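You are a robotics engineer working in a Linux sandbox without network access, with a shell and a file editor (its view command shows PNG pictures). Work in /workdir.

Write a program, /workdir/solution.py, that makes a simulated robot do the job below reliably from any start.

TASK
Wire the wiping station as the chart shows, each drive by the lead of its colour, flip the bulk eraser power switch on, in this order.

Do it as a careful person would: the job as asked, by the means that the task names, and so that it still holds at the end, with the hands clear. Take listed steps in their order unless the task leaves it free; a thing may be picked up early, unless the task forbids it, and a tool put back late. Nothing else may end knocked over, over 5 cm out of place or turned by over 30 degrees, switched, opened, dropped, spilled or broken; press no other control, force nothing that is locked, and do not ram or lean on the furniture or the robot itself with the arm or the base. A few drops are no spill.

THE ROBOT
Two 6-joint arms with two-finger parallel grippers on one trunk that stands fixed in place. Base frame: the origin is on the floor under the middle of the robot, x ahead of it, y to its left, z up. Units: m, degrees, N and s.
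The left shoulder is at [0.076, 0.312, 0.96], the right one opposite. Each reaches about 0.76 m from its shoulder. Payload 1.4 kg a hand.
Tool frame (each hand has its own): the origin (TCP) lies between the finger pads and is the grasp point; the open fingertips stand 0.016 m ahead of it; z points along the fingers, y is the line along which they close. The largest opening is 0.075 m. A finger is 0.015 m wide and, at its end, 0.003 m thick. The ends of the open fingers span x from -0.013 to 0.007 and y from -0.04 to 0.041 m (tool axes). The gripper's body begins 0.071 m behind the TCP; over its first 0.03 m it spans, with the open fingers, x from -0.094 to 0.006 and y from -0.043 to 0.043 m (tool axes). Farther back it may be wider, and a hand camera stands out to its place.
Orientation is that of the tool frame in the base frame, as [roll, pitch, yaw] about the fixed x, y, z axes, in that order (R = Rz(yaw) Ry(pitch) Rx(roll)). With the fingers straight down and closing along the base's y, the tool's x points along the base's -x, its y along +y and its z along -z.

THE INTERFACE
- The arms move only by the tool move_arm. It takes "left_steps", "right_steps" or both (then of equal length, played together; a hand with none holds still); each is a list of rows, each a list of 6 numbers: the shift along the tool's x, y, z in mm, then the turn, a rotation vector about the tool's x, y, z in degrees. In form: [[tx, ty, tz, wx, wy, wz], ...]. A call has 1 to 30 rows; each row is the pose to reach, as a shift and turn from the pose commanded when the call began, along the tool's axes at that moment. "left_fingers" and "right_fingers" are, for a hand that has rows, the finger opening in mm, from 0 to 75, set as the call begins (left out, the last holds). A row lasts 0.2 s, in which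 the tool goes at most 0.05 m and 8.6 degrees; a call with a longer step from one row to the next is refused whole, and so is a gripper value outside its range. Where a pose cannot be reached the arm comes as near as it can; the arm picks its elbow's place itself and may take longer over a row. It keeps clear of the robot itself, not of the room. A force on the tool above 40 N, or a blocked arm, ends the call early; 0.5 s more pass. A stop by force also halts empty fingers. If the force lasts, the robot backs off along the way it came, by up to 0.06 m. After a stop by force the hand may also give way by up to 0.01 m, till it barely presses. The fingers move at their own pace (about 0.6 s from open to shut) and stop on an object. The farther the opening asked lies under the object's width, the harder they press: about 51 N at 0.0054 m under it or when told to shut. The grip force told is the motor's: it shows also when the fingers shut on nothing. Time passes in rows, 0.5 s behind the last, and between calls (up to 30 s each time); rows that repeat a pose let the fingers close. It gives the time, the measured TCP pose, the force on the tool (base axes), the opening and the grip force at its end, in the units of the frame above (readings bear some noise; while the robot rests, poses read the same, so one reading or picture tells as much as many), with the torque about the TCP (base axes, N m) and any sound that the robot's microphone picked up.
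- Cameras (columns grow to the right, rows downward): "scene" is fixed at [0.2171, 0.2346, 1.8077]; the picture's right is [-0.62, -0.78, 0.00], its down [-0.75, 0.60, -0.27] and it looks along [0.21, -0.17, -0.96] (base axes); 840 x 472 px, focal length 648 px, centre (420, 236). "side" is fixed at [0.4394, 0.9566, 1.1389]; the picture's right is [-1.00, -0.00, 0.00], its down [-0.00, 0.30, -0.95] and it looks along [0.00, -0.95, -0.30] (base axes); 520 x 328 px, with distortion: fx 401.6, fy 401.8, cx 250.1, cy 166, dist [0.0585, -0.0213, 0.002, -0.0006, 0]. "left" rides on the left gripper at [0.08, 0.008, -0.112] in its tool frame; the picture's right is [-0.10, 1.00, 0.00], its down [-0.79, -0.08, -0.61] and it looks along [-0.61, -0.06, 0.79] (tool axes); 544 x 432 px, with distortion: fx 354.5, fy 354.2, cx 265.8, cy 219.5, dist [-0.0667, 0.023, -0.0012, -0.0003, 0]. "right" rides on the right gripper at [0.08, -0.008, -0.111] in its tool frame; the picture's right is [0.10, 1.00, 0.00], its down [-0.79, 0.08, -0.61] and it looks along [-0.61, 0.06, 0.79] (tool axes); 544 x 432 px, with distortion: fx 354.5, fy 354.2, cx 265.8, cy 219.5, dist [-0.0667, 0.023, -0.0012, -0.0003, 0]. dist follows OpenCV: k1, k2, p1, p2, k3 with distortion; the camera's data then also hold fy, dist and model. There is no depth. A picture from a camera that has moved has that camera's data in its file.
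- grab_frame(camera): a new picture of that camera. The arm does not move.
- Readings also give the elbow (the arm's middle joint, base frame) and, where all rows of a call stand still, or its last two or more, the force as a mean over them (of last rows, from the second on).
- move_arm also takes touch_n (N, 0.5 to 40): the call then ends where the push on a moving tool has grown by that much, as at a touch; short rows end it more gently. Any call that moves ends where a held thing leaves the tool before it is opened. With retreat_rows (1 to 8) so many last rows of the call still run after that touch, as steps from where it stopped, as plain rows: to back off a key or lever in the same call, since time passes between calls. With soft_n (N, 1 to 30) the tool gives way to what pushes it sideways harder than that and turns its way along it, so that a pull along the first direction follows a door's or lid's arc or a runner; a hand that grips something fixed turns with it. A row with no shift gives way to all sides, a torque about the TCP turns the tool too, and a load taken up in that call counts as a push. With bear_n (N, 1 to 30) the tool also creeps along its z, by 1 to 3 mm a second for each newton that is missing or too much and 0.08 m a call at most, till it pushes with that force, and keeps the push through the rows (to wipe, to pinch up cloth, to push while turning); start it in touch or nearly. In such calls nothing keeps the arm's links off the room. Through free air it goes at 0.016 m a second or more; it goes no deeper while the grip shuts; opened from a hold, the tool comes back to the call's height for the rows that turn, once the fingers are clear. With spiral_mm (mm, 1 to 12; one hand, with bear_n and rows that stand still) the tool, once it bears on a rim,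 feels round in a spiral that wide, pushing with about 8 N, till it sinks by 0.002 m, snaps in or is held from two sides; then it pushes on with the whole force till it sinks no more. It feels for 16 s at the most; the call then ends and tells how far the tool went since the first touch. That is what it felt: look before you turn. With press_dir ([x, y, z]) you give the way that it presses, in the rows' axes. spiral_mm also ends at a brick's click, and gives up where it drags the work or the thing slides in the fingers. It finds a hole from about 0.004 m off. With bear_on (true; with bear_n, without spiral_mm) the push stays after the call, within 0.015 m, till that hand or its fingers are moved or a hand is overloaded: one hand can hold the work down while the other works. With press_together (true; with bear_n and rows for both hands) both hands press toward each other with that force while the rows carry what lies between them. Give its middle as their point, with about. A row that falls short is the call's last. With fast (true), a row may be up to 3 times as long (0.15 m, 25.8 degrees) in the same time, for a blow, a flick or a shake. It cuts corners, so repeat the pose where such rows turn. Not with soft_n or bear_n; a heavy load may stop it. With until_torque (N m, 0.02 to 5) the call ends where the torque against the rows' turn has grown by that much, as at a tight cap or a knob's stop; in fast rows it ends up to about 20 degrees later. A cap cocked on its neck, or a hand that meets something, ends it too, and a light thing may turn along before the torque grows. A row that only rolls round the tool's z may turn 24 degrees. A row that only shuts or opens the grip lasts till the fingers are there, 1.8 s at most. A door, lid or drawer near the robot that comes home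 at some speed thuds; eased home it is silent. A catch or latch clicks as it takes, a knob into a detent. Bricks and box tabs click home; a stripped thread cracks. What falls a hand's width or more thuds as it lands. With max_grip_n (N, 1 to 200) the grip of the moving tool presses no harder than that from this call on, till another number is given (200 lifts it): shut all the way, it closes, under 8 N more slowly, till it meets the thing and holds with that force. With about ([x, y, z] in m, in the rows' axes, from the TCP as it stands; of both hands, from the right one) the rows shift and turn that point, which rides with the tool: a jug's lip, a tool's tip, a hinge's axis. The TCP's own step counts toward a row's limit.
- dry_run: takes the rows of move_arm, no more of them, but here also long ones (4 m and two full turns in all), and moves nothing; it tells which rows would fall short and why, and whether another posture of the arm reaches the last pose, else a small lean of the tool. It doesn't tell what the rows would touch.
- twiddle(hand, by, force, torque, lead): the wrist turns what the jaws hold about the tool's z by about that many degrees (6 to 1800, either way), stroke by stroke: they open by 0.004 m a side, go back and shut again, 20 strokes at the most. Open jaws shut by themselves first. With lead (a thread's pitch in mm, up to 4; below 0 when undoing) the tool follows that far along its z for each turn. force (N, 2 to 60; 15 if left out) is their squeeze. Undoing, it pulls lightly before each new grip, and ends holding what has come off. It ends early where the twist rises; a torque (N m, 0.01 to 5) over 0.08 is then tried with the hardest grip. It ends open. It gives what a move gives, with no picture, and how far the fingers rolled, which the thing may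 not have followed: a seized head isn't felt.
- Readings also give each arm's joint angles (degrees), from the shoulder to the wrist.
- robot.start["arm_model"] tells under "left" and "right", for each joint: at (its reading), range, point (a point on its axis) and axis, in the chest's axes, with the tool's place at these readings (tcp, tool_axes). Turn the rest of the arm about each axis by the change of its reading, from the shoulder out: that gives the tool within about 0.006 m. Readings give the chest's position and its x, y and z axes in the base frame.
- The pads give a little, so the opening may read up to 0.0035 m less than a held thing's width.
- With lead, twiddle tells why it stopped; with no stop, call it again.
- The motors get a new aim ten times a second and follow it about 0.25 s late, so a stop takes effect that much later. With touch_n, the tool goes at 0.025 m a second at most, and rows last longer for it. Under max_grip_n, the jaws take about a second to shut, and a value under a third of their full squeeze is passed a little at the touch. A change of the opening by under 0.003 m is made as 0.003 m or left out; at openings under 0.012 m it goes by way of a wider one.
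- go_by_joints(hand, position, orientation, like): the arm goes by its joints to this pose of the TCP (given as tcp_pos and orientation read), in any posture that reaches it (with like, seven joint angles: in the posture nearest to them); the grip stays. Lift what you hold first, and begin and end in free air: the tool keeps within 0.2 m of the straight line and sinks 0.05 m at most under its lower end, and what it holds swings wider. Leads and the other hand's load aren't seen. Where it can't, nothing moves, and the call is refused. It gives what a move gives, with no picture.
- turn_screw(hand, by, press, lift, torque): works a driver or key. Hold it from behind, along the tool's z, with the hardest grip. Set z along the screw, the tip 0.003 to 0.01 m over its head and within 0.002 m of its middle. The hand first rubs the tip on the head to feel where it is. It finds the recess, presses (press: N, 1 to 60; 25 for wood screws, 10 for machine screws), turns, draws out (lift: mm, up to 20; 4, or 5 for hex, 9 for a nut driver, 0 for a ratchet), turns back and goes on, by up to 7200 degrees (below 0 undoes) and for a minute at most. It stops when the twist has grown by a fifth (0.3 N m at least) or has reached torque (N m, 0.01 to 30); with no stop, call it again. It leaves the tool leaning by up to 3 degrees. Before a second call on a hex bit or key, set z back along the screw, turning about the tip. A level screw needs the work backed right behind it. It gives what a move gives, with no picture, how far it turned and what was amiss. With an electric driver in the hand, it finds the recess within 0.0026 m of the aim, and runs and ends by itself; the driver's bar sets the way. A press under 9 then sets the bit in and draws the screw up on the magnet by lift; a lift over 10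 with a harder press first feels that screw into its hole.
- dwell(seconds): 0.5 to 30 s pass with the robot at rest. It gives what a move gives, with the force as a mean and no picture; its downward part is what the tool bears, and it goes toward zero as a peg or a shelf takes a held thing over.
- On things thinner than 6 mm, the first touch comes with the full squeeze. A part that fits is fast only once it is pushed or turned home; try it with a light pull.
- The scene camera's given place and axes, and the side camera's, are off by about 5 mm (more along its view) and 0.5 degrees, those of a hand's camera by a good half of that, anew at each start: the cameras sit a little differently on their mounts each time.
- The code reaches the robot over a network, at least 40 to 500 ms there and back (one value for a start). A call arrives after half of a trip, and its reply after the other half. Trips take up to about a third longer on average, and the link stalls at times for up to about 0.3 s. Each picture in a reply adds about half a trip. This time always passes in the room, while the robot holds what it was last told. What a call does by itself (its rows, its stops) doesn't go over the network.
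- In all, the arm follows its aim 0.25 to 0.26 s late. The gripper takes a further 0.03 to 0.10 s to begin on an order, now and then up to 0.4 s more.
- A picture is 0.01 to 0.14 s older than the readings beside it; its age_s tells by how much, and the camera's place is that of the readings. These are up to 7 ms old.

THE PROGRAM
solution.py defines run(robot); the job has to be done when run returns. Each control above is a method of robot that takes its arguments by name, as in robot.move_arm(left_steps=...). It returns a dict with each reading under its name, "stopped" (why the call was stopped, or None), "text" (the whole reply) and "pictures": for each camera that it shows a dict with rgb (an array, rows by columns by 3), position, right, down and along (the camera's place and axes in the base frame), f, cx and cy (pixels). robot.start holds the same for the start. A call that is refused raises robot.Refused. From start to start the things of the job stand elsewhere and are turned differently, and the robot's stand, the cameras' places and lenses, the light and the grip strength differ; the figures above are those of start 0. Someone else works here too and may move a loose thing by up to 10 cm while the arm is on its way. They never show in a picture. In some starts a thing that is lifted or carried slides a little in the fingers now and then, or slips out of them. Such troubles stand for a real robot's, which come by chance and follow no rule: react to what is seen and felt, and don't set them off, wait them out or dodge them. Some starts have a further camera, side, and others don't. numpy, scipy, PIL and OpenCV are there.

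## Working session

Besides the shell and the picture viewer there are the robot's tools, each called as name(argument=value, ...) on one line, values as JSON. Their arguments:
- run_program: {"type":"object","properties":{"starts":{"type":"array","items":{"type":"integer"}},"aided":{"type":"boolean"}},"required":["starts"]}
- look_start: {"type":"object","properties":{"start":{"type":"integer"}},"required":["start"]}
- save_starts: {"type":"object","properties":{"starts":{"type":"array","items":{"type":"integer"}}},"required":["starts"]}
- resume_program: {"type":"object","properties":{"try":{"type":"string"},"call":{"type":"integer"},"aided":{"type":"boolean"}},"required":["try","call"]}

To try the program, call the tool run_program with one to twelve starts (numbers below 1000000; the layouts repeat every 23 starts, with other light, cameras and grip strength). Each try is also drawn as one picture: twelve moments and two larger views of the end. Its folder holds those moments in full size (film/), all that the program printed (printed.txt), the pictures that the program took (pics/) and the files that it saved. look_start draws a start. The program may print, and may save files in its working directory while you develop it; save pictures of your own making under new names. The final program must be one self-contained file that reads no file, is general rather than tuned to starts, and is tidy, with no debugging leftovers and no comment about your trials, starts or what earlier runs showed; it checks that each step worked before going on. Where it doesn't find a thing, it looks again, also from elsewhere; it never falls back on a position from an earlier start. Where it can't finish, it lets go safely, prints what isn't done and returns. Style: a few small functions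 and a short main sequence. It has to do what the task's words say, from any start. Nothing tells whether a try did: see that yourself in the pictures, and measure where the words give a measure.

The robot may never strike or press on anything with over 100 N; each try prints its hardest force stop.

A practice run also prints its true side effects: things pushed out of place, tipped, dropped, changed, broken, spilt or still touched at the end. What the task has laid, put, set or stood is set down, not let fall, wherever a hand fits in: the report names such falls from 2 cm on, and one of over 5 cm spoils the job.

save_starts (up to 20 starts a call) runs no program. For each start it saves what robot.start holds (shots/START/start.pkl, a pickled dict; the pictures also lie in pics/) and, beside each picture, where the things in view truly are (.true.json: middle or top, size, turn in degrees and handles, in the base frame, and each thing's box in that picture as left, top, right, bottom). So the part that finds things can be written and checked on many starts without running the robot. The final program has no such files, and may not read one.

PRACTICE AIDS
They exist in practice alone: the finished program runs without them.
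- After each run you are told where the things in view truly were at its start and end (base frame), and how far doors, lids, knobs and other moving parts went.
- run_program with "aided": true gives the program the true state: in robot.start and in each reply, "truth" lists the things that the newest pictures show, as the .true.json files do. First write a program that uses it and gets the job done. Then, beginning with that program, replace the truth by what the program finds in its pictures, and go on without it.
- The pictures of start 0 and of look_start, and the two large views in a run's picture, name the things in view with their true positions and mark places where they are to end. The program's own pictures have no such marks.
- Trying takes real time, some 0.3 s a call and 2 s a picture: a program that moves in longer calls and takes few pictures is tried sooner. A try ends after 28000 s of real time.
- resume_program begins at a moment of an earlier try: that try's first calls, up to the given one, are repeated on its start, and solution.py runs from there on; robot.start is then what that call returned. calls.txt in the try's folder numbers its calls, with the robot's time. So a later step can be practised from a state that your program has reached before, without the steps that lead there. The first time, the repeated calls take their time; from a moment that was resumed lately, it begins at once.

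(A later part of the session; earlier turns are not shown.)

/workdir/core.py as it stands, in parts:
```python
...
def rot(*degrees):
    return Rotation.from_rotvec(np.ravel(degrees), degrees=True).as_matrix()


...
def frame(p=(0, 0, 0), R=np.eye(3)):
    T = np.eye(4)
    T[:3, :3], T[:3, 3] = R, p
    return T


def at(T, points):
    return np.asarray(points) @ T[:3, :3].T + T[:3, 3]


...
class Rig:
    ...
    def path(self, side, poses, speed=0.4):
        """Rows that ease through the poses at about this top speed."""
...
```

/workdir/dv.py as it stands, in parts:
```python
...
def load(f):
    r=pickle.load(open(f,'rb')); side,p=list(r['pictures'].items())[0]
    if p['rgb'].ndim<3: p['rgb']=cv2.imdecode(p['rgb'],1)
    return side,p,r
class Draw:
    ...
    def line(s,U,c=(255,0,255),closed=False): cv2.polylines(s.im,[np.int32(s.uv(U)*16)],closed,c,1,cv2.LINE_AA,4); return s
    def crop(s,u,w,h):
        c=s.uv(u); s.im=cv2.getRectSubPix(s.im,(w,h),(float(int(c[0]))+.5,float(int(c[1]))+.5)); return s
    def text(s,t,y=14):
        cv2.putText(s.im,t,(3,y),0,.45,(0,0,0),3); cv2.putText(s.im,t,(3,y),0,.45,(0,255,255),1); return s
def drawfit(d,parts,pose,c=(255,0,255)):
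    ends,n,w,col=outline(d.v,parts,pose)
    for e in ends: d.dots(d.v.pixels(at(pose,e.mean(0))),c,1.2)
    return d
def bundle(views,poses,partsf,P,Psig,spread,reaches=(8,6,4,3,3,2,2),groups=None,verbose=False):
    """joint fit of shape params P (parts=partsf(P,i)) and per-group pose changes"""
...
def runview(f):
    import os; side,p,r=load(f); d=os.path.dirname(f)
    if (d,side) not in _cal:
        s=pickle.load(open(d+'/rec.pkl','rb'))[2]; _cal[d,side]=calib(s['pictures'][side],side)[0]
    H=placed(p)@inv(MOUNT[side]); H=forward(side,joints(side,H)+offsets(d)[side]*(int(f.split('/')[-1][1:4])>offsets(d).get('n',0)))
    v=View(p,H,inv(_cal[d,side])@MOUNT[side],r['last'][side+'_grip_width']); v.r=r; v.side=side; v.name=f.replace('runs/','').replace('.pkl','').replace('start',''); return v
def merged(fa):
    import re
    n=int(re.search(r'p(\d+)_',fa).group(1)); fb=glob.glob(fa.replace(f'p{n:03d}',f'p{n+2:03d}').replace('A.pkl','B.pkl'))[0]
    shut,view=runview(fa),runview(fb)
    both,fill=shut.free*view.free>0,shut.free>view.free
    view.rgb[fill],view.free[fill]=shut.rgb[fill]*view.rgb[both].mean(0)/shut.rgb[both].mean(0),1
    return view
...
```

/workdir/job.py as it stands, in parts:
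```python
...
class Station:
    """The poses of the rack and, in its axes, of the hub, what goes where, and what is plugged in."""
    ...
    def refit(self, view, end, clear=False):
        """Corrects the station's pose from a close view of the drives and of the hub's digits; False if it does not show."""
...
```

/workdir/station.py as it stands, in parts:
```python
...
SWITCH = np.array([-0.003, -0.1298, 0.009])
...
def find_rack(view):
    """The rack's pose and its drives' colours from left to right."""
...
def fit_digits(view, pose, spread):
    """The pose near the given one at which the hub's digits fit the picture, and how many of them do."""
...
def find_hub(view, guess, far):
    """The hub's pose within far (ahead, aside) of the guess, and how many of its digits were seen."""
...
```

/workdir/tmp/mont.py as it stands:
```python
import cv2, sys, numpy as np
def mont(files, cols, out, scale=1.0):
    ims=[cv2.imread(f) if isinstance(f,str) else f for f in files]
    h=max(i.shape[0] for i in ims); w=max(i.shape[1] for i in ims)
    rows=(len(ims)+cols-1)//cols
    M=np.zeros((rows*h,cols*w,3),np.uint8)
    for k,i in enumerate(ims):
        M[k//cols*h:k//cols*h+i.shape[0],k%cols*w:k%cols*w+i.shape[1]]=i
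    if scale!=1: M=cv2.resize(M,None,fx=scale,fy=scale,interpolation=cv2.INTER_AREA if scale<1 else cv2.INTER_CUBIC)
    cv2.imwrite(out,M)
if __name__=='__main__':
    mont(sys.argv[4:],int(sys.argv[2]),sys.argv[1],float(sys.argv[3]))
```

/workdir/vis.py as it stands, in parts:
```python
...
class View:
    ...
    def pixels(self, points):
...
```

View /workdir/runs/026_start16/film.png

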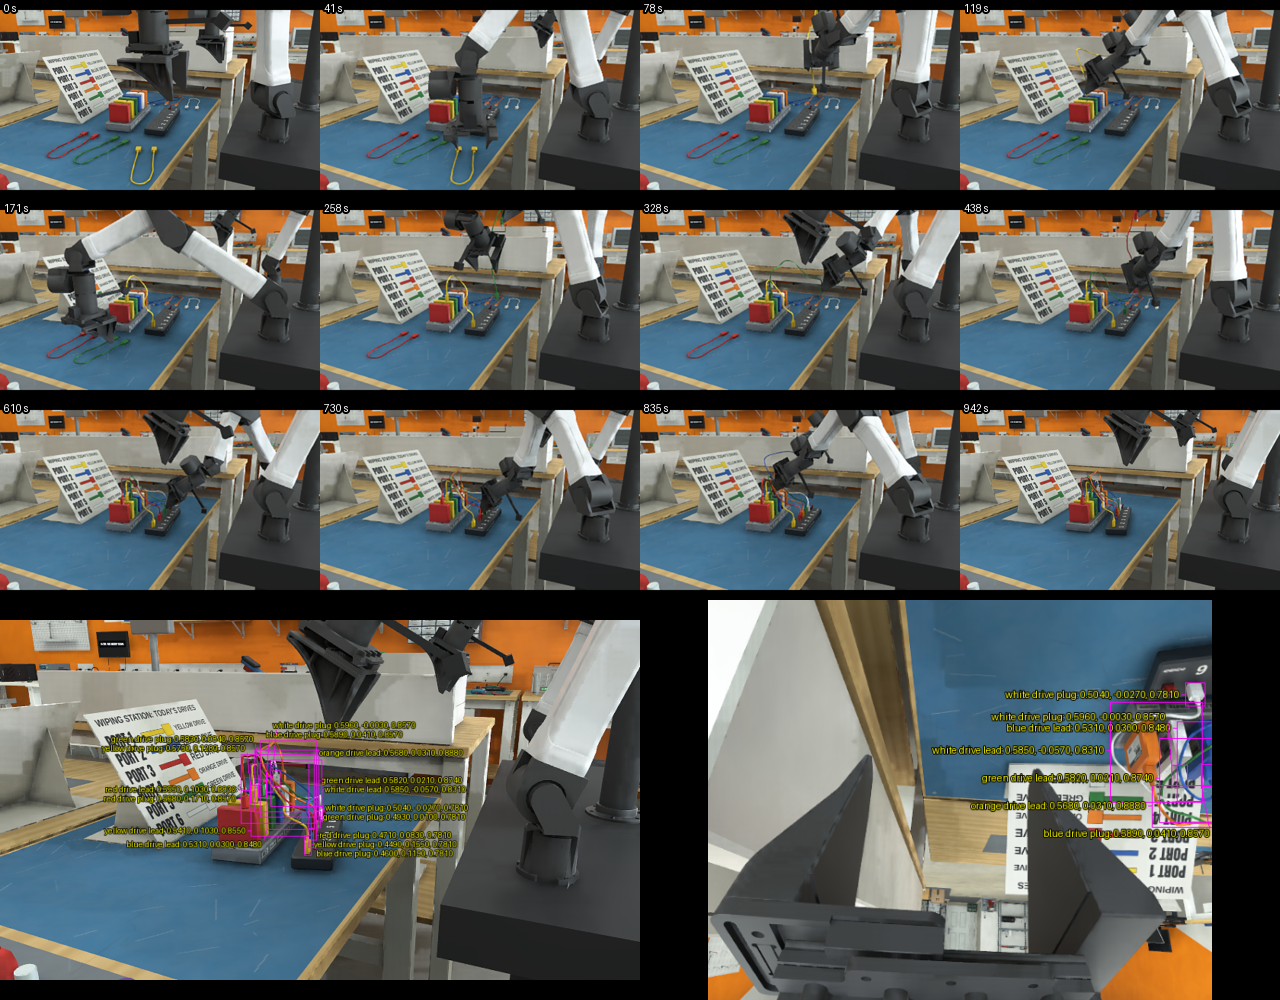

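```bash
cd /workdir && cat tmp/show.py; grep -n 'switch' runs/026_start16/log.txt | grep None | cut -c1-200; python3 tmp/show.py 4 0.7 runs/026_start16/p41[3579]_rswitch_on.pkl runs/026_start16/p42[79]_rswitch_on.pkl runs/026_start16/p43[13]_rswitch_on.pkl runs/026_start16/p44[57]_rswitch_on.pkl runs/026_start16/p4{59,61}_rswitch_on.pkl
```

```text
import sys,pickle,cv2,glob,numpy as np
sys.path.insert(0,'/workdir/tmp')
from mont import mont
def img(f,flip=True):
    r=pickle.load(open(f,'rb')); k,p=list(r['pictures'].items())[0]; im=(p['rgb'] if p['rgb'].ndim==3 else cv2.imdecode(p['rgb'],1))[...,::-1]
    if flip and k in('left','right'): im=im[::-1,::-1]
    im=im.copy()
    if k=='scene': im=cv2.resize(im,(544,306),interpolation=cv2.INTER_AREA)
    cv2.putText(im,f.replace('runs/','').replace('.pkl',''),(3,14),0,.5,(0,0,0),3); cv2.putText(im,f.replace('runs/','').replace('.pkl',''),(3,14),0,.5,(0,255,255),1)
    return im
if __name__=='__main__':
    mont([img(f) for f in sys.argv[3:]],int(sys.argv[1]),'/workdir/tmp/a.png',float(sys.argv[2]))
460:   None switch 413_rswitch_on q 0.70 [581.2  63.  844. ] [ 0.1 -0.2  9.2] n3 [0.5 0.2 0.6] miss [-47.7   1.4  39.7] [ 0.2  1.4 -0.4] snap 
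462:   None switch 415_rswitch_on q 0.58 [579.1  63.4 844.2] [-0.2  0.3 10.9] n3 [-1.   4.5 -0.3] miss [-27.   -2.   10.5] [-0.2 -0.1 -1. ] snap 
464:   None switch 417_rswitch_on q 0.57 [579.3  62.4 844.1] [ 0.5 -0.1 10.4] n3 [0.  3.7 1.2] miss [-27.2  -0.6  12.4] [-0.6  0.3 -0.8]  
466:   None switch 419_rswitch_on q 0.66 [579.5  64.6 844. ] [ 0.2  0.3 11. ] n1 [1.7 0.  1.3] miss [-12.6   0.3   9.5] [-1.1  1.4 -1. ]  
473:   None switch 427_rswitch_on q 0.68 [582.1  63.4 844.6] [ 0.1 -0.1  9.4] n3 [ 5.1 -0.5  0.3] miss [-59.5   6.2  34.6] [ 0.2  0.3 -2.7]  
475:   None switch 429_rswitch_on q 0.60 [580.1  65.6 844.4] [-0.  -0.   9.8] n3 [-0.6  0.4  0.4] miss [-26.1  -2.9  11.3] [-0.3  0.2 -0.4]  
477:   None switch 431_rswitch_on q 0.63 [581.3  64.5 844.6] [ 0.   0.  10.2] n3 [-0.6  1.6  0.2] miss [-27.7  -0.1  11.9] [-0.3  0.3 -0.5]  
479:   None switch 433_rswitch_on q 0.64 [579.1  66.9 843.9] [ 0.   0.3 10. ] n0 [0. 0. 0.] miss [ 3.  -3.4 16. ] [-0.1 -0.8 -0.5]  
486:   None switch 441_rswitch_on q 0.66 [582.4  63.8 843.9] [-0.  -0.   9.8] n4 [10.  -1.1  0.4] miss [-71.1  12.2  34.5] [ 0.3  0.3 -5.6]  
488:   None switch 443_rswitch_on q 0.67 [580.6  65.4 844.3] [-0.   0.1  9.7] n3 [ 0.7 -0.4 -0. ] miss [-26.4  -1.9  12. ] [-0.1  0.1 -0. ]  
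490:   None switch 445_rswitch_on q 0.68 [581.   65.  844.3] [-0.   0.   9.7] n3 [ 0.4 -0.6  0.2] miss [-26.1  -0.4  12.7] [-0.2  0.3  0.1]  
492:   None switch 447_rswitch_on q 0.70 [578.1  67.8 843.3] [-0.   0.2 10. ] n2 [ 3.4 -1.9  0.9] miss [ 8.  -3.7 28.5] [ 0.2 -2.5 -1. ]  
499:   None switch 455_rswitch_on q 0.65 [582.   64.3 844.5] [0.  0.1 9.8] n3 [ 2.5 -0.7 -0.2] miss [-52.3   0.9  35.6] [-0.3  0.3 -2.1]  
501:   None switch 457_rswitch_on q 0.71 [580.8  65.3 844.3] [0.  0.1 9.6] n3 [ 0.3 -0.7  0.1] miss [-26.4  -2.5  11.3] [-0.2  0.3  0.1]  
503:   None switch 459_rswitch_on q 0.73 [580.6  64.5 844.6] [-0.1  0.   9.6] n3 [ 0.6 -0.4  0.1] miss [-26.1   1.1  12.4] [-0.2  0.5  0.2]  
505:   None switch 461_rswitch_on q 0.70 [578.4  67.4 843. ] [-0.   0.3 10. ] n2 [ 2.2 -1.1  0.5] miss [ 7.  -2.  29.5] [ 0.  -2.3 -0.7]  
```

View /workdir/tmp/a.png

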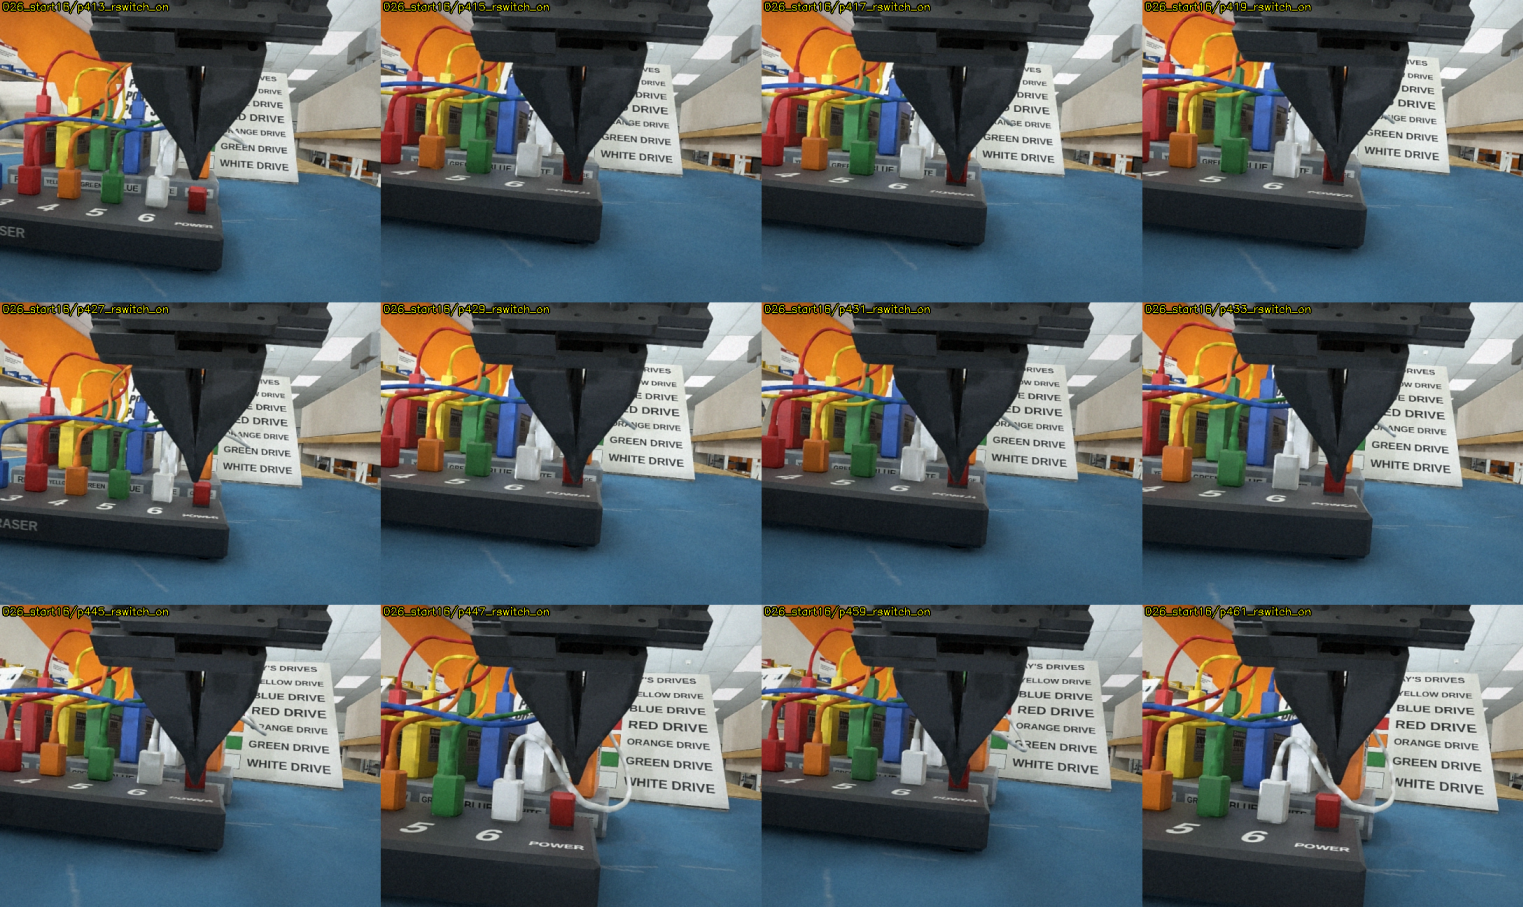

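```bash
cd /workdir && cat dv.py | head -100; ls runs/026_start15 | tail -20
```

```text
import pickle,sys,glob,json,time
sys.path.insert(0,'/workdir/tmp')
from vis import *
from mont import mont
np.set_printoptions(precision=4,suppress=True,linewidth=170)
MOUNT={'left':frame([.08,.008,-.1115],rot(-28.4137,-31.3697,91.7637)),'right':frame([.08,-.008,-.1115],rot(-30.543,-27.7075,81.0959))}
def startview(n,side):
    s=pickle.load(open(f'/workdir/shots/{n}/start.pkl','rb')); p=s['pictures'][side]; return View(p,placed(p)@inv(MOUNT[side]),MOUNT[side])
def load(f):
    r=pickle.load(open(f,'rb')); side,p=list(r['pictures'].items())[0]
    if p['rgb'].ndim<3: p['rgb']=cv2.imdecode(p['rgb'],1)
    return side,p,r
class Draw:
    def __init__(s,v,k=2,gamma=1): s.v=v; s.k=k; s.im=cv2.resize(((np.clip(v.rgb,0,255)[::-1,::-1,::-1]/255)**gamma*255).astype('u1'),None,fx=k,fy=k,interpolation=cv2.INTER_CUBIC)
    def uv(s,u): return (np.array(s.v.rgb.shape[1::-1])-.5-np.asarray(u))*s.k-.5
    def dots(s,U,c=(255,0,255),r=1):
        for u in s.uv(U).reshape(-1,2): cv2.circle(s.im,tuple(int(a) for a in np.clip(u*16,-1e6,1e6)),int(r*16),c,-1,cv2.LINE_AA,4)
        return s
    def line(s,U,c=(255,0,255),closed=False): cv2.polylines(s.im,[np.int32(s.uv(U)*16)],closed,c,1,cv2.LINE_AA,4); return s
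    def crop(s,u,w,h):
        c=s.uv(u); s.im=cv2.getRectSubPix(s.im,(w,h),(float(int(c[0]))+.5,float(int(c[1]))+.5)); return s
    def text(s,t,y=14):
        cv2.putText(s.im,t,(3,y),0,.45,(0,0,0),3); cv2.putText(s.im,t,(3,y),0,.45,(0,255,255),1); return s
def drawfit(d,parts,pose,c=(255,0,255)):
    ends,n,w,col=outline(d.v,parts,pose)
    for e in ends: d.dots(d.v.pixels(at(pose,e.mean(0))),c,1.2)
    return d
def bundle(views,poses,partsf,P,Psig,spread,reaches=(8,6,4,3,3,2,2),groups=None,verbose=False):
    """joint fit of shape params P (parts=partsf(P,i)) and per-group pose changes"""
    P0=np.array(P,float); P=P0.copy(); Psig=np.array(Psig,float); spread=np.array(spread,float); groups=groups or list(range(len(views))); G=max(groups)+1
    X=np.zeros((G,6)); k=len(P)
    for reach in reaches:
        H=np.diag(np.r_[1/Psig**2,np.tile(1/spread**2,G)]); g=H@np.r_[P0-P,-X.ravel()]; rs=[]
        for i,v in enumerate(views):
            x=X[groups[i]]; T=moved(poses[i],x); parts=partsf(P,i); ends,n,w,col=outline(v,parts,T)
            if len(ends)<3: continue
            tab=evidence(v,T,ends,n,col,reach/40); s=np.arange(-40,41)*reach/40
            j=(tab*np.exp(-.5*(s/reach*1.5)**2)).argmax(1); d=s[j]; w=w*tab[np.arange(len(j)),j]**2*(abs(j-40)<38)/(1+(d/(reach/3))**2)*2
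            V=np.concatenate([p[0] for p in parts]); m=ends.mean(1)
            # barycentric of mids on vertex pairs
            W=np.zeros((len(m),len(V))); o=0; best=np.full(len(m),9.)
            for c,_ in parts:
                for a in range(len(c)):
                    e=c-c[a]; L=(e**2).sum(1)+1e-15; t=((m-c[a])@e.T/L).clip(0,1); dist=norm(c[a]+t[...,None]*e-m[:,None],axis=2); b=dist.argmin(1); db=dist.min(1)
                    for q in np.where(db<best)[0]: best[q]=db[q]; W[q]=0; W[q,o+a]+=1-t[q,b[q]]; W[q,o+b[q]]+=t[q,b[q]]
                o+=len(c)
            f=lambda P,x:(v.pixels(at(moved(poses[i],x),W@np.concatenate([p[0] for p in partsf(P,i)])))*n).sum(1)
            f0=f(P,x); J=np.zeros((len(m),k+6*G))
            for a in range(k): J[:,a]=(f(P+np.eye(k)[a]*1e-5,x)-f0)/1e-5
            for a in range(6): J[:,k+6*groups[i]+a]=(f(P,x+np.eye(6)[a]*1e-5)-f0)/1e-5
            H+=J.T@(J*w[:,None]); g+=J.T@(w*d); rs+=list(d)
        dx=np.linalg.solve(H,g); P+=dx[:k]; X+=dx[k:].reshape(G,6)
        if verbose: print(reach,len(rs),np.median(np.abs(rs)).round(2),(P*1000).round(2))
    return P,X,[moved(T,X[g]) for T,g in zip(poses,groups)]
def calib(pic,side,w=.075):
    v=View(pic,placed(pic)@inv(MOUNT[side]),MOUNT[side]); v.free[330:]=0
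    T,q=fit([v],fingers(w),v.hand,[.003,.003,.004,.3,.3,.3],(25,8,3)); return inv(v.hand)@T,q
_cal={}
def offsets(d):
    if d not in _cal:
        f=glob.glob(d+'/c*_cal.pkl'); C=pickle.load(open('/workdir/tmp/CAL.pkl','rb'))
        _cal[d]=dict(pickle.load(open(f[0],'rb'))[0]['offset'],n=int(f[0][-11:-8])) if f else C[d][0] if d in C else {s:np.zeros(6) for s in SIDES}
    return _cal[d]
def runview(f):
    import os; side,p,r=load(f); d=os.path.dirname(f)
    if (d,side) not in _cal:
        s=pickle.load(open(d+'/rec.pkl','rb'))[2]; _cal[d,side]=calib(s['pictures'][side],side)[0]
    H=placed(p)@inv(MOUNT[side]); H=forward(side,joints(side,H)+offsets(d)[side]*(int(f.split('/')[-1][1:4])>offsets(d).get('n',0)))
    v=View(p,H,inv(_cal[d,side])@MOUNT[side],r['last'][side+'_grip_width']); v.r=r; v.side=side; v.name=f.replace('runs/','').replace('.pkl','').replace('start',''); return v
def merged(fa):
    import re
    n=int(re.search(r'p(\d+)_',fa).group(1)); fb=glob.glob(fa.replace(f'p{n:03d}',f'p{n+2:03d}').replace('A.pkl','B.pkl'))[0]
    shut,view=runview(fa),runview(fb)
    both,fill=shut.free*view.free>0,shut.free>view.free
    view.rgb[fill],view.free[fill]=shut.rgb[fill]*view.rgb[both].mean(0)/shut.rgb[both].mean(0),1
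    return view
def recs(d):
    F=open(d+'/rec.pkl','rb')
    while 1:
        try: yield pickle.load(F)
        except EOFError: return
def posed(r,k): return frame(r[k+'_tcp_pos'],Rotation.from_euler('xyz',r[k+'_orientation'],degrees=True).as_matrix())
def commands(d):
    """call number -> (side -> list of commanded poses), reply"""
    aim={}; out={}
    for n,(name,k,r) in enumerate(recs(d)):
        rows={}
        if name=='go_by_joints': aim[k['hand']]=frame(k['position'],Rotation.from_euler('xyz',k['orientation'],degrees=True).as_matrix())
        for s in SIDES:
            if s+'_steps' in k:
                rows[s]=[aim[s]@frame(np.array(x[:3])/1000,rot(x[3:])) for x in k[s+'_steps']]; aim[s]=rows[s][-1]
        out[n]=rows,r
    return out
p439_lenter.pkl
p441_lland.pkl
p443_lland.pkl
p445_ldraw_back.pkl
p451_renter.pkl
p453_renter.pkl
p455_rland.pkl
p457_rland.pkl
p459_rdraw_back.pkl
p463_srun.pkl
p466_rswitch_on.pkl
p468_rswitch_on.pkl
p470_rswitch_on.pkl
p472_rswitch_on.pkl
p475_rswitch_onA.pkl
p477_rswitch_onB.pkl
pics
printed.txt
rec.pkl
solution.py
```

```bash
cd /workdir && cat > tmp/sw1.py <<'E'
import sys; sys.path.insert(0,'/workdir')
from dv import *
from job import *
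ims=[]; V=[]
def lever(P,ang):
    # P: half thick, half width, length, pivot x, pivot z, y
    B=np.array([[a*P[0],b*P[1],z] for a in(-1,1) for b in(-1,1) for z in (0.002,P[2])])
    return [(B@rot(0,ang,0).T+[P[3],P[5],P[4]],'red')]
for d in sorted(glob.glob('runs/026_start*')):
    cs=sorted(glob.glob(d+'/c*_done.pkl'))
    if len(cs)<6: continue
    st=Station(); st.__dict__.update(pickle.load(open(cs[-1],'rb'))[1][0])
    fs=sorted(glob.glob(d+'/p*_rswitch_on.pkl')); fa=sorted(glob.glob(d+'/p*_rswitch_onA.pkl'))
    for f in [fs[0],fs[-1],fa[0]]:
        v=merged(f) if f.endswith('A.pkl') else runview(f)
        st.refit(v,'drive',True)
        hub=st.rack@st.hub
        if f.endswith('A.pkl'): hub=find_hub(v,hub,(.03,.018))[0]
        else: hub=fit_digits(v,hub,[0.005, 0.005, 0.003, 0.3, 0.1, 1.5])[0]
        D=Draw(v,4,.8)
        D.line(v.pixels(at(hub,[[-.02,-.1298,0],[.02,-.1298,0]]))); D.line(v.pixels(at(hub,[[0,-.1298,0],[0,-.1298,.02]])),(0,255,0))
        D.crop(v.pixels(at(hub,SWITCH)),300,300).text(v.name[4:]); ims.append(D.im)
mont(ims[:18],6,'tmp/a.png',.85)
E
python3 tmp/sw1.py
```

```text
(no output)
```

View /workdir/tmp/a.png

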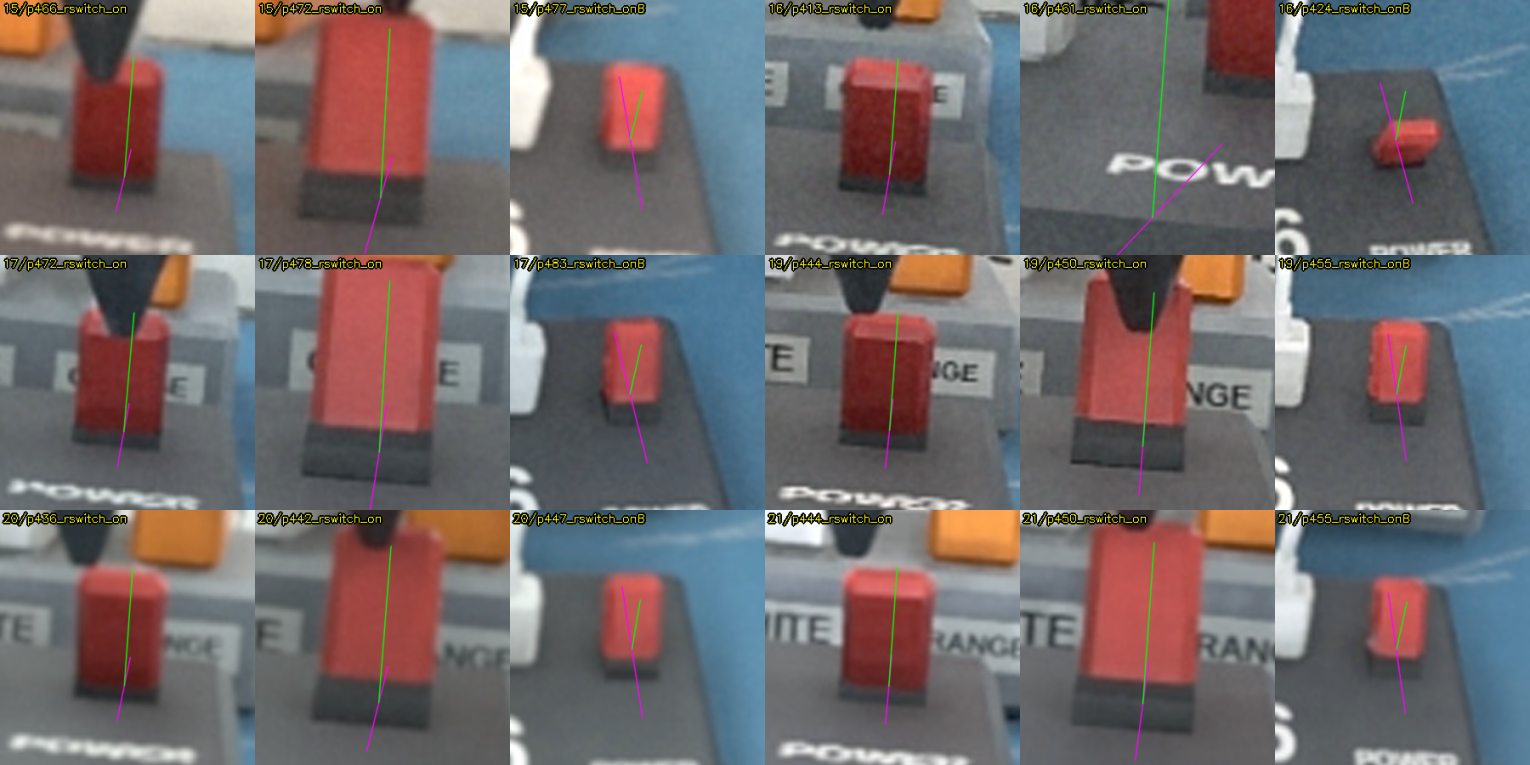

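```bash
cd /workdir && cat > tmp/sw2.py <<'E'
import sys; sys.path.insert(0,'/workdir')
from dv import *
from job import *
ims=[]; V=[];H=[];A=[]
def lever(P,i):
    ang=A[i]*P[6]*1000; b=0.0012
    B=np.array([np.array([0,0,(P[2]+P[7])/2])+np.array(s)*(np.array([P[0],P[1],(P[2]-P[7])/2])-b*(1-ax)) for s in product((-1,1),repeat=3) for ax in np.eye(3)])
    return [(B@rot(0,ang,0).T+[P[3],P[5],P[4]],'red')]
for d in sorted(glob.glob('runs/026_start*')):
    cs=sorted(glob.glob(d+'/c*_done.pkl'))
    if len(cs)<6 or d[-2:] in('16','22','36'): continue
    st=Station(); st.__dict__.update(pickle.load(open(cs[-1],'rb'))[1][0])
    fs=sorted(glob.glob(d+'/p*_rswitch_on.pkl')); fa=sorted(glob.glob(d+'/p*_rswitch_onA.pkl')); fb=sorted(glob.glob(d+'/p*_[lr]findA.pkl'))
    for f,a in [(fs[0],-1),(fa[0],1),(fb[0],-1),(fb[-1],-1)]:
        v=merged(f) if f.endswith('A.pkl') else runview(f)
        if 'find' in f: hub,n=find_hub(v,find_rack(v)[0]@frame([-0.105, 0, -0.0755]), (0.04, 0.07))
        else:
            st.refit(v,'drive',True); hub=st.rack@st.hub
            hub,n=find_hub(v,hub,(.03,.018)) if f.endswith('A.pkl') else fit_digits(v,hub,[0.005, 0.005, 0.003, 0.3, 0.1, 1.5])
        if n>=3: V.append(v);H.append(hub);A.append(a)
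P,X,T=bundle(V,H,lever,[.003,.007,.02,0,.002,-.1298,.025,0.001],[.002,.002,.004,.003,.003,.003,.01,.002],[.0006,.0006,.0004,.01,.01,.01],verbose=True)
for i,v in enumerate(V):
    D=drawfit(Draw(v,4,.8),lever(P,i),T[i],(0,255,0)); D.crop(v.pixels(at(T[i],SWITCH)),240,240).text(v.name[4:]); ims.append(D.im)
mont(ims[:12],6,'tmp/a.png',1)
E
python3 tmp/sw2.py
```

```text
8 142 2.0 [   2.97    6.84   22.08   -3.61    1.14 -128.85   25.93    1.41]
6 143 0.3 [   3.06    6.87   23.25   -4.16    0.12 -128.7    24.25    2.49]
4 145 0.2 [   3.08    6.88   23.45   -4.23   -0.08 -128.69   24.12    2.69]
3 145 0.08 [   3.1     6.87   23.29   -4.22    0.08 -128.72   24.43    2.56]
3 144 0.15 [   3.11    6.87   23.23   -4.23    0.15 -128.73   24.55    2.51]
2 143 0.1 [   3.1     6.87   23.05   -4.19    0.3  -128.77   24.83    2.35]
2 143 0.1 [   3.1     6.87   23.     -4.16    0.35 -128.78   24.95    2.31]
```

View /workdir/tmp/a.png

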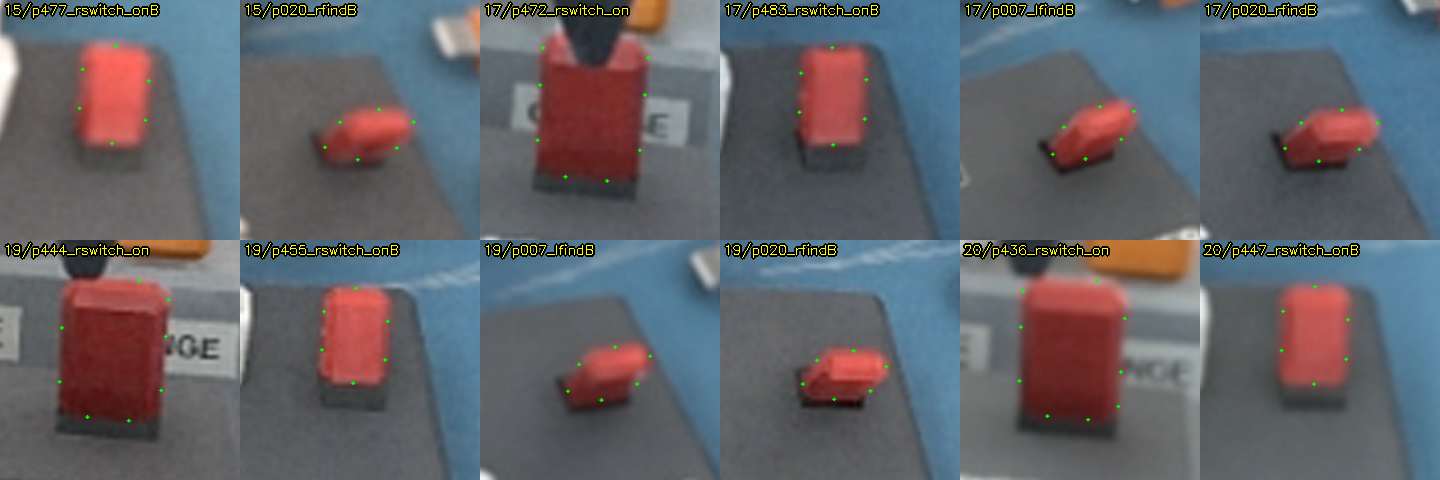

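```bash
cd /workdir && cat tmp/ins.sh; echo; bash tmp/ins.sh runs/026_start18 120 176 150; echo; bash tmp/ins.sh runs/026_start18 205 250 150
```

```text
#!/bin/bash
# ins.sh rundir from to
awk -v a=$2 -v b=$3 '/^  #[0-9]/{n=substr($1,2)+0; next} n>=a && n<=b' $1/log.txt | sed -E 's/TRUE/T/; s/ +/ /g; s/\[ /[/g; s/ \]/]/g' | cut -c1-${4:-170}

CAUGHT 0.016 [-1. 0. 1.5] 121_lclose_on [-0.1 0.3 -0.] T [0.405, 0.019, 0.879] y-33 t10
CHECK both 121 279.1
 green drive 124_lenter q 0.94 [559.7 55.4 845.6] [-0. -0. -3.9] miss [-50. 6.7 29.7] [0.9 2.2 0.2] T [0.514, 0.082, 0.894] y-5 t2
 green drive 126_lenter q 0.88 [559.5 55.7 845.6] [-0. -0.1 -3.7] miss [-6.5 6. 10.6] [0.9 1.9 0.3] T [0.557, 0.077, 0.875] y-5 t1
 held [-3. 0. -0.8] 0.016
 green drive 128_lland q 0.88 [558.4 54.3 843.1] [-0.1 0.3 -3.9] miss [0.1 6. 0.1] [1.2 1.2 0.5] T [0.567, 0.076, 0.866] y-5 t1
 green drive 130_lland q 0.90 [558.3 53.6 842.9] [-0.2 0.3 -4.1] miss [0.1 5.9 0.2] [2.6 2.3 1.] T [0.567, 0.076, 0.866] y-4 t3
 green drive 132_lland q 0.92 [558.8 53.9 842.9] [-0.2 0.1 -4.] miss [0.2 5.9 0.3] [3.6 3.1 1.1] T [0.567, 0.075, 0.866] y-4 t4
 green drive 134_lland q 0.95 [558.8 53.8 842.7] [-0.3 0.2 -4.1] miss [0.2 5.8 0.5] [4.8 3.3 1.7] T [0.567, 0.075, 0.866] y-4 t6
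 green drive 136_lland q 0.96 [558.7 53.8 843.1] [-0.3 0.2 -4.1] miss [0.2 5.7 0.4] [4.7 2.8 1.6] T [0.567, 0.075, 0.866] y-4 t5
 green drive 138_lland q 0.97 [558.8 53.8 843.] [-0.3 0.2 -4.1] miss [0.3 5.6 0.4] [4.7 3.2 1.6] T [0.567, 0.075, 0.866] y-4 t6
PULL 7 [0.0023 -0.0018 0.0178] 
 green drive 141_lenter q 0.97 [558.2 52.9 846.6] [-0.2 -0.1 -3.9] miss [-35. 2.5 28.1] [0.2 0.1 -0.2] T [0.531, 0.076, 0.894] y-5 t0
 green drive 143_lenter q 0.96 [559.5 55.6 845.6] [-0. -0.1 -3.9] miss [1.6 1.7 16.] [-0.5 -0.1 0.5] T [0.567, 0.073, 0.882] y-5 t1
 held [-3. 0. -0.8] 0.016
 green drive 145_lland q 0.95 [556.8 51.5 843.7] [-0.1 0.2 -4.2] miss [17.2 -2. 0.1] [0.8 0.7 0.8] T [0.583, 0.067, 0.866] y-4 t1
 green drive 147_lland q 0.95 [557. 52.2 843.8] [-0. 0.2 -4.1] miss [8.7 -4.4 -0.1] [0. 0. 0.1] T [0.574, 0.066, 0.866] y-5 t0
 green drive 149_lland q 0.95 [558. 54. 843.9] [-0.1 0.2 -3.9] miss [8.5 -4.9 -0.1] [-0.1 -0.1 -0.1] T [0.574, 0.065, 0.866] y-5 t0
 green drive 151_lland q 0.95 [557.6 53.1 843.7] [-0.1 0.2 -4.] miss [10.5 -0.8 -0.1] [-0.3 -0.8 0.1] T [0.576, 0.069, 0.866] y-5 t1
 green drive 153_lland q 0.92 [557.6 54. 843.4] [-0. 0.3 -3.9] miss [6.9 0.3 -0.1] [-0.3 -0.8 0.2] T [0.572, 0.071, 0.866] y-5 t1
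 green drive 155_ldraw_back q 0.92 [557.4 53.7 844.] [-0. 0.2 -4.] miss [-1.7 0.2 -2.6] [-1. -1.2 0.5] T [0.563, 0.072, 0.863] y-5 t2
SEAT 18 
 green drive 157_lseat q 0.94 [559.3 55.5 845.8] [-0.1 -0.1 -3.7] miss [-1.7 0.1 -7.4] [0.3 0.6 0.] T [0.564, 0.071, 0.858] y-5 t1
SEAT 21 snap
 green hub 163_renter q 0.72 [560.2 54.1 844.6] [0.2 0.3 -4.7] n4 [0.2 -0.2 -0.3] miss [-40.3 -1.3 40.3] [-0.1 -0.9 0.7] T [0.417, 0.013, 0.83] y6 t2
 green hub 165_renter q 0.85 [560.5 54.4 844.6] [0.2 0.1 -4.7] n3 [-0.6 -0. -0.2] miss [0.5 -5.1 18.3] [-0.2 0.3 -0.7] T [0.459, 0.013, 0.808] y4 t1
 held [-1. 0. -0.5] 0.016
 green hub 167_rland q 0.88 [560.2 54.6 842.9] [0.2 0.6 -4.3] n3 [0.5 0.9 -0.9] miss [5.6 0.6 -0.1] [-0.3 -0.2 -0.1] T [0.465, 0.019, 0.79] y5 t1
 green hub 169_rdraw_back q 0.92 [560.4 54.8 843.2] [0.2 0.4 -4.3] n1 [0. -0.1 -0.5] miss [-3. 0.4 -3.7] [0.2 -0. -0.7] T [0.456, 0.017, 0.786] y4 t1
SEAT 18 snap
CHECK done 173 394.0
plan left red [0.584 0.345 0.7576] 0.07800000000000004 0.04 [3.1 108.8 0.]

 red drive 207_lenter q 0.98 [560.1 56.3 844.4] [0.1 -0.1 -3.6] miss [-48.9 -0.7 26.7] [0.1 2.1 0.] T [0.524, 0.162, 0.89] y-5 t1
 red drive 209_lenter q 1.01 [560.1 55.9 844.4] [0.2 -0. -3.7] miss [-4.4 0.4 12.4] [-0.3 1.4 0.4] T [0.568, 0.159, 0.876] y-5 t1
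 held [-1. 0. -1.7] 0.016
 red drive 211_lland q 1.07 [558.7 54.8 842.] [0.2 0.3 -3.9] miss [-0. -0.5 -0.1] [0.4 1.1 -0.2] T [0.573, 0.158, 0.865] y-6 t1
 red drive 213_lland q 1.03 [559.1 55.6 841.7] [0.1 0.3 -3.8] miss [0. -0.6 0.1] [0.8 2.2 -0.3] T [0.574, 0.158, 0.865] y-6 t2
 red drive 215_lland q 1.01 [559.6 55.7 841.6] [0.2 0.2 -3.8] miss [0.1 -0.5 0.2] [1. 3.2 -0.5] T [0.574, 0.158, 0.865] y-6 t3
 red drive 217_lland q 1.00 [559.5 55.5 841.3] [0.1 0.3 -3.9] miss [0.1 -0.5 0.3] [1.2 3.6 -0.6] T [0.575, 0.157, 0.865] y-6 t4
 red drive 219_lland q 1.01 [559.6 56.1 841.4] [0.1 0.3 -3.9] miss [0.2 -0.5 0.1] [0.9 3.1 -0.5] T [0.575, 0.158, 0.865] y-6 t3
 red drive 221_lland q 0.99 [559.7 56. 841.1] [0.1 0.3 -3.9] miss [0.2 -0.6 0.2] [1. 3.5 -0.6] T [0.575, 0.158, 0.865] y-6 t4
PULL 7 [0.0024 -0.0016 0.0169] 
 red drive 224_lenter q 0.94 [559.2 53.1 845.3] [0.1 -0. -3.9] miss [-36.1 2.9 29.7] [0.5 0.3 -0.2] T [0.538, 0.164, 0.895] y-5 t1
 red drive 226_lenter q 0.99 [560.1 55.9 844.3] [0.1 0.1 -3.7] miss [1.7 -4.7 18.4] [0.2 -0.2 -0.1] T [0.575, 0.154, 0.884] y-5 t0
 held [-1. 0. -1.7] 0.016
 red drive 228_lland q 0.97 [558.6 55.1 842.5] [0.1 0.4 -4.] miss [17. 5.7 0.3] [-0.1 0.2 0.2] T [0.591, 0.163, 0.866] y-5 t0
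 red drive 230_lland q 1.02 [558.6 55. 842.2] [0.2 0.3 -3.9] miss [9.3 -1.8 -0.] [-0.2 -0.3 0.2] T [0.582, 0.156, 0.866] y-5 t0
 red drive 232_lland q 1.01 [558.3 54.7 842.5] [0.2 0.4 -3.9] miss [8.1 -1.5 -0.] [-0.3 -0.5 -0.] T [0.581, 0.156, 0.866] y-5 t0
 red drive 234_lland q 0.98 [558.4 54.8 842.5] [0.1 0.5 -4.] miss [7.4 1.4 -0.] [0.1 -0.2 0.3] T [0.581, 0.159, 0.866] y-5 t0
 red drive 236_ldraw_back q 0.95 [558.1 53.7 842.3] [0.1 0.5 -4.2] miss [-3.9 3.3 -0.1] [0. -0.6 0.6] T [0.57, 0.162, 0.865] y-5 t0
 red drive 238_lland q 1.00 [558.7 54.7 842.3] [0.1 0.4 -4.] miss [5.4 1. -0.1] [0. -0.1 0.3] T [0.579, 0.159, 0.866] y-5 t0
 red drive 240_lland q 1.02 [558.5 53.8 842.4] [0.1 0.4 -4.] miss [5.1 0.7 -0.1] [-0. 0.2 0.2] T [0.579, 0.159, 0.866] y-5 t1
PULL 7 [0.0001 0.0001 0.0139] 
 red drive 243_lenter q 0.95 [559.5 53.4 845.4] [0.1 -0. -3.9] miss [-39.9 2.4 26.1] [0.5 0.9 -0.2] T [0.534, 0.164, 0.892] y-5 t1
 red drive 245_lenter q 1.02 [560.2 55.8 844.5] [0.1 0. -3.8] miss [-2.9 -4.3 14.1] [0.3 0.6 0.2] T [0.57, 0.154, 0.88] y-5 t1
 held [-1. 0. -1.7] 0.016
 red drive 247_lland q 1.03 [559.1 55.2 842.3] [0.2 0.3 -3.8] miss [8.2 -2.7 0.2] [-0.1 0.1 -0.1] T [0.581, 0.155, 0.866] y-5 t1
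 red drive 249_ldraw_back q 1.01 [558.1 54.1 842.3] [0.2 0.3 -4.] miss [-1.4 -0.1 -3.4] [-0.1 -0.3 0.6] T [0.571, 0.159, 0.862] y-4 t0
SEAT 18 snap
```

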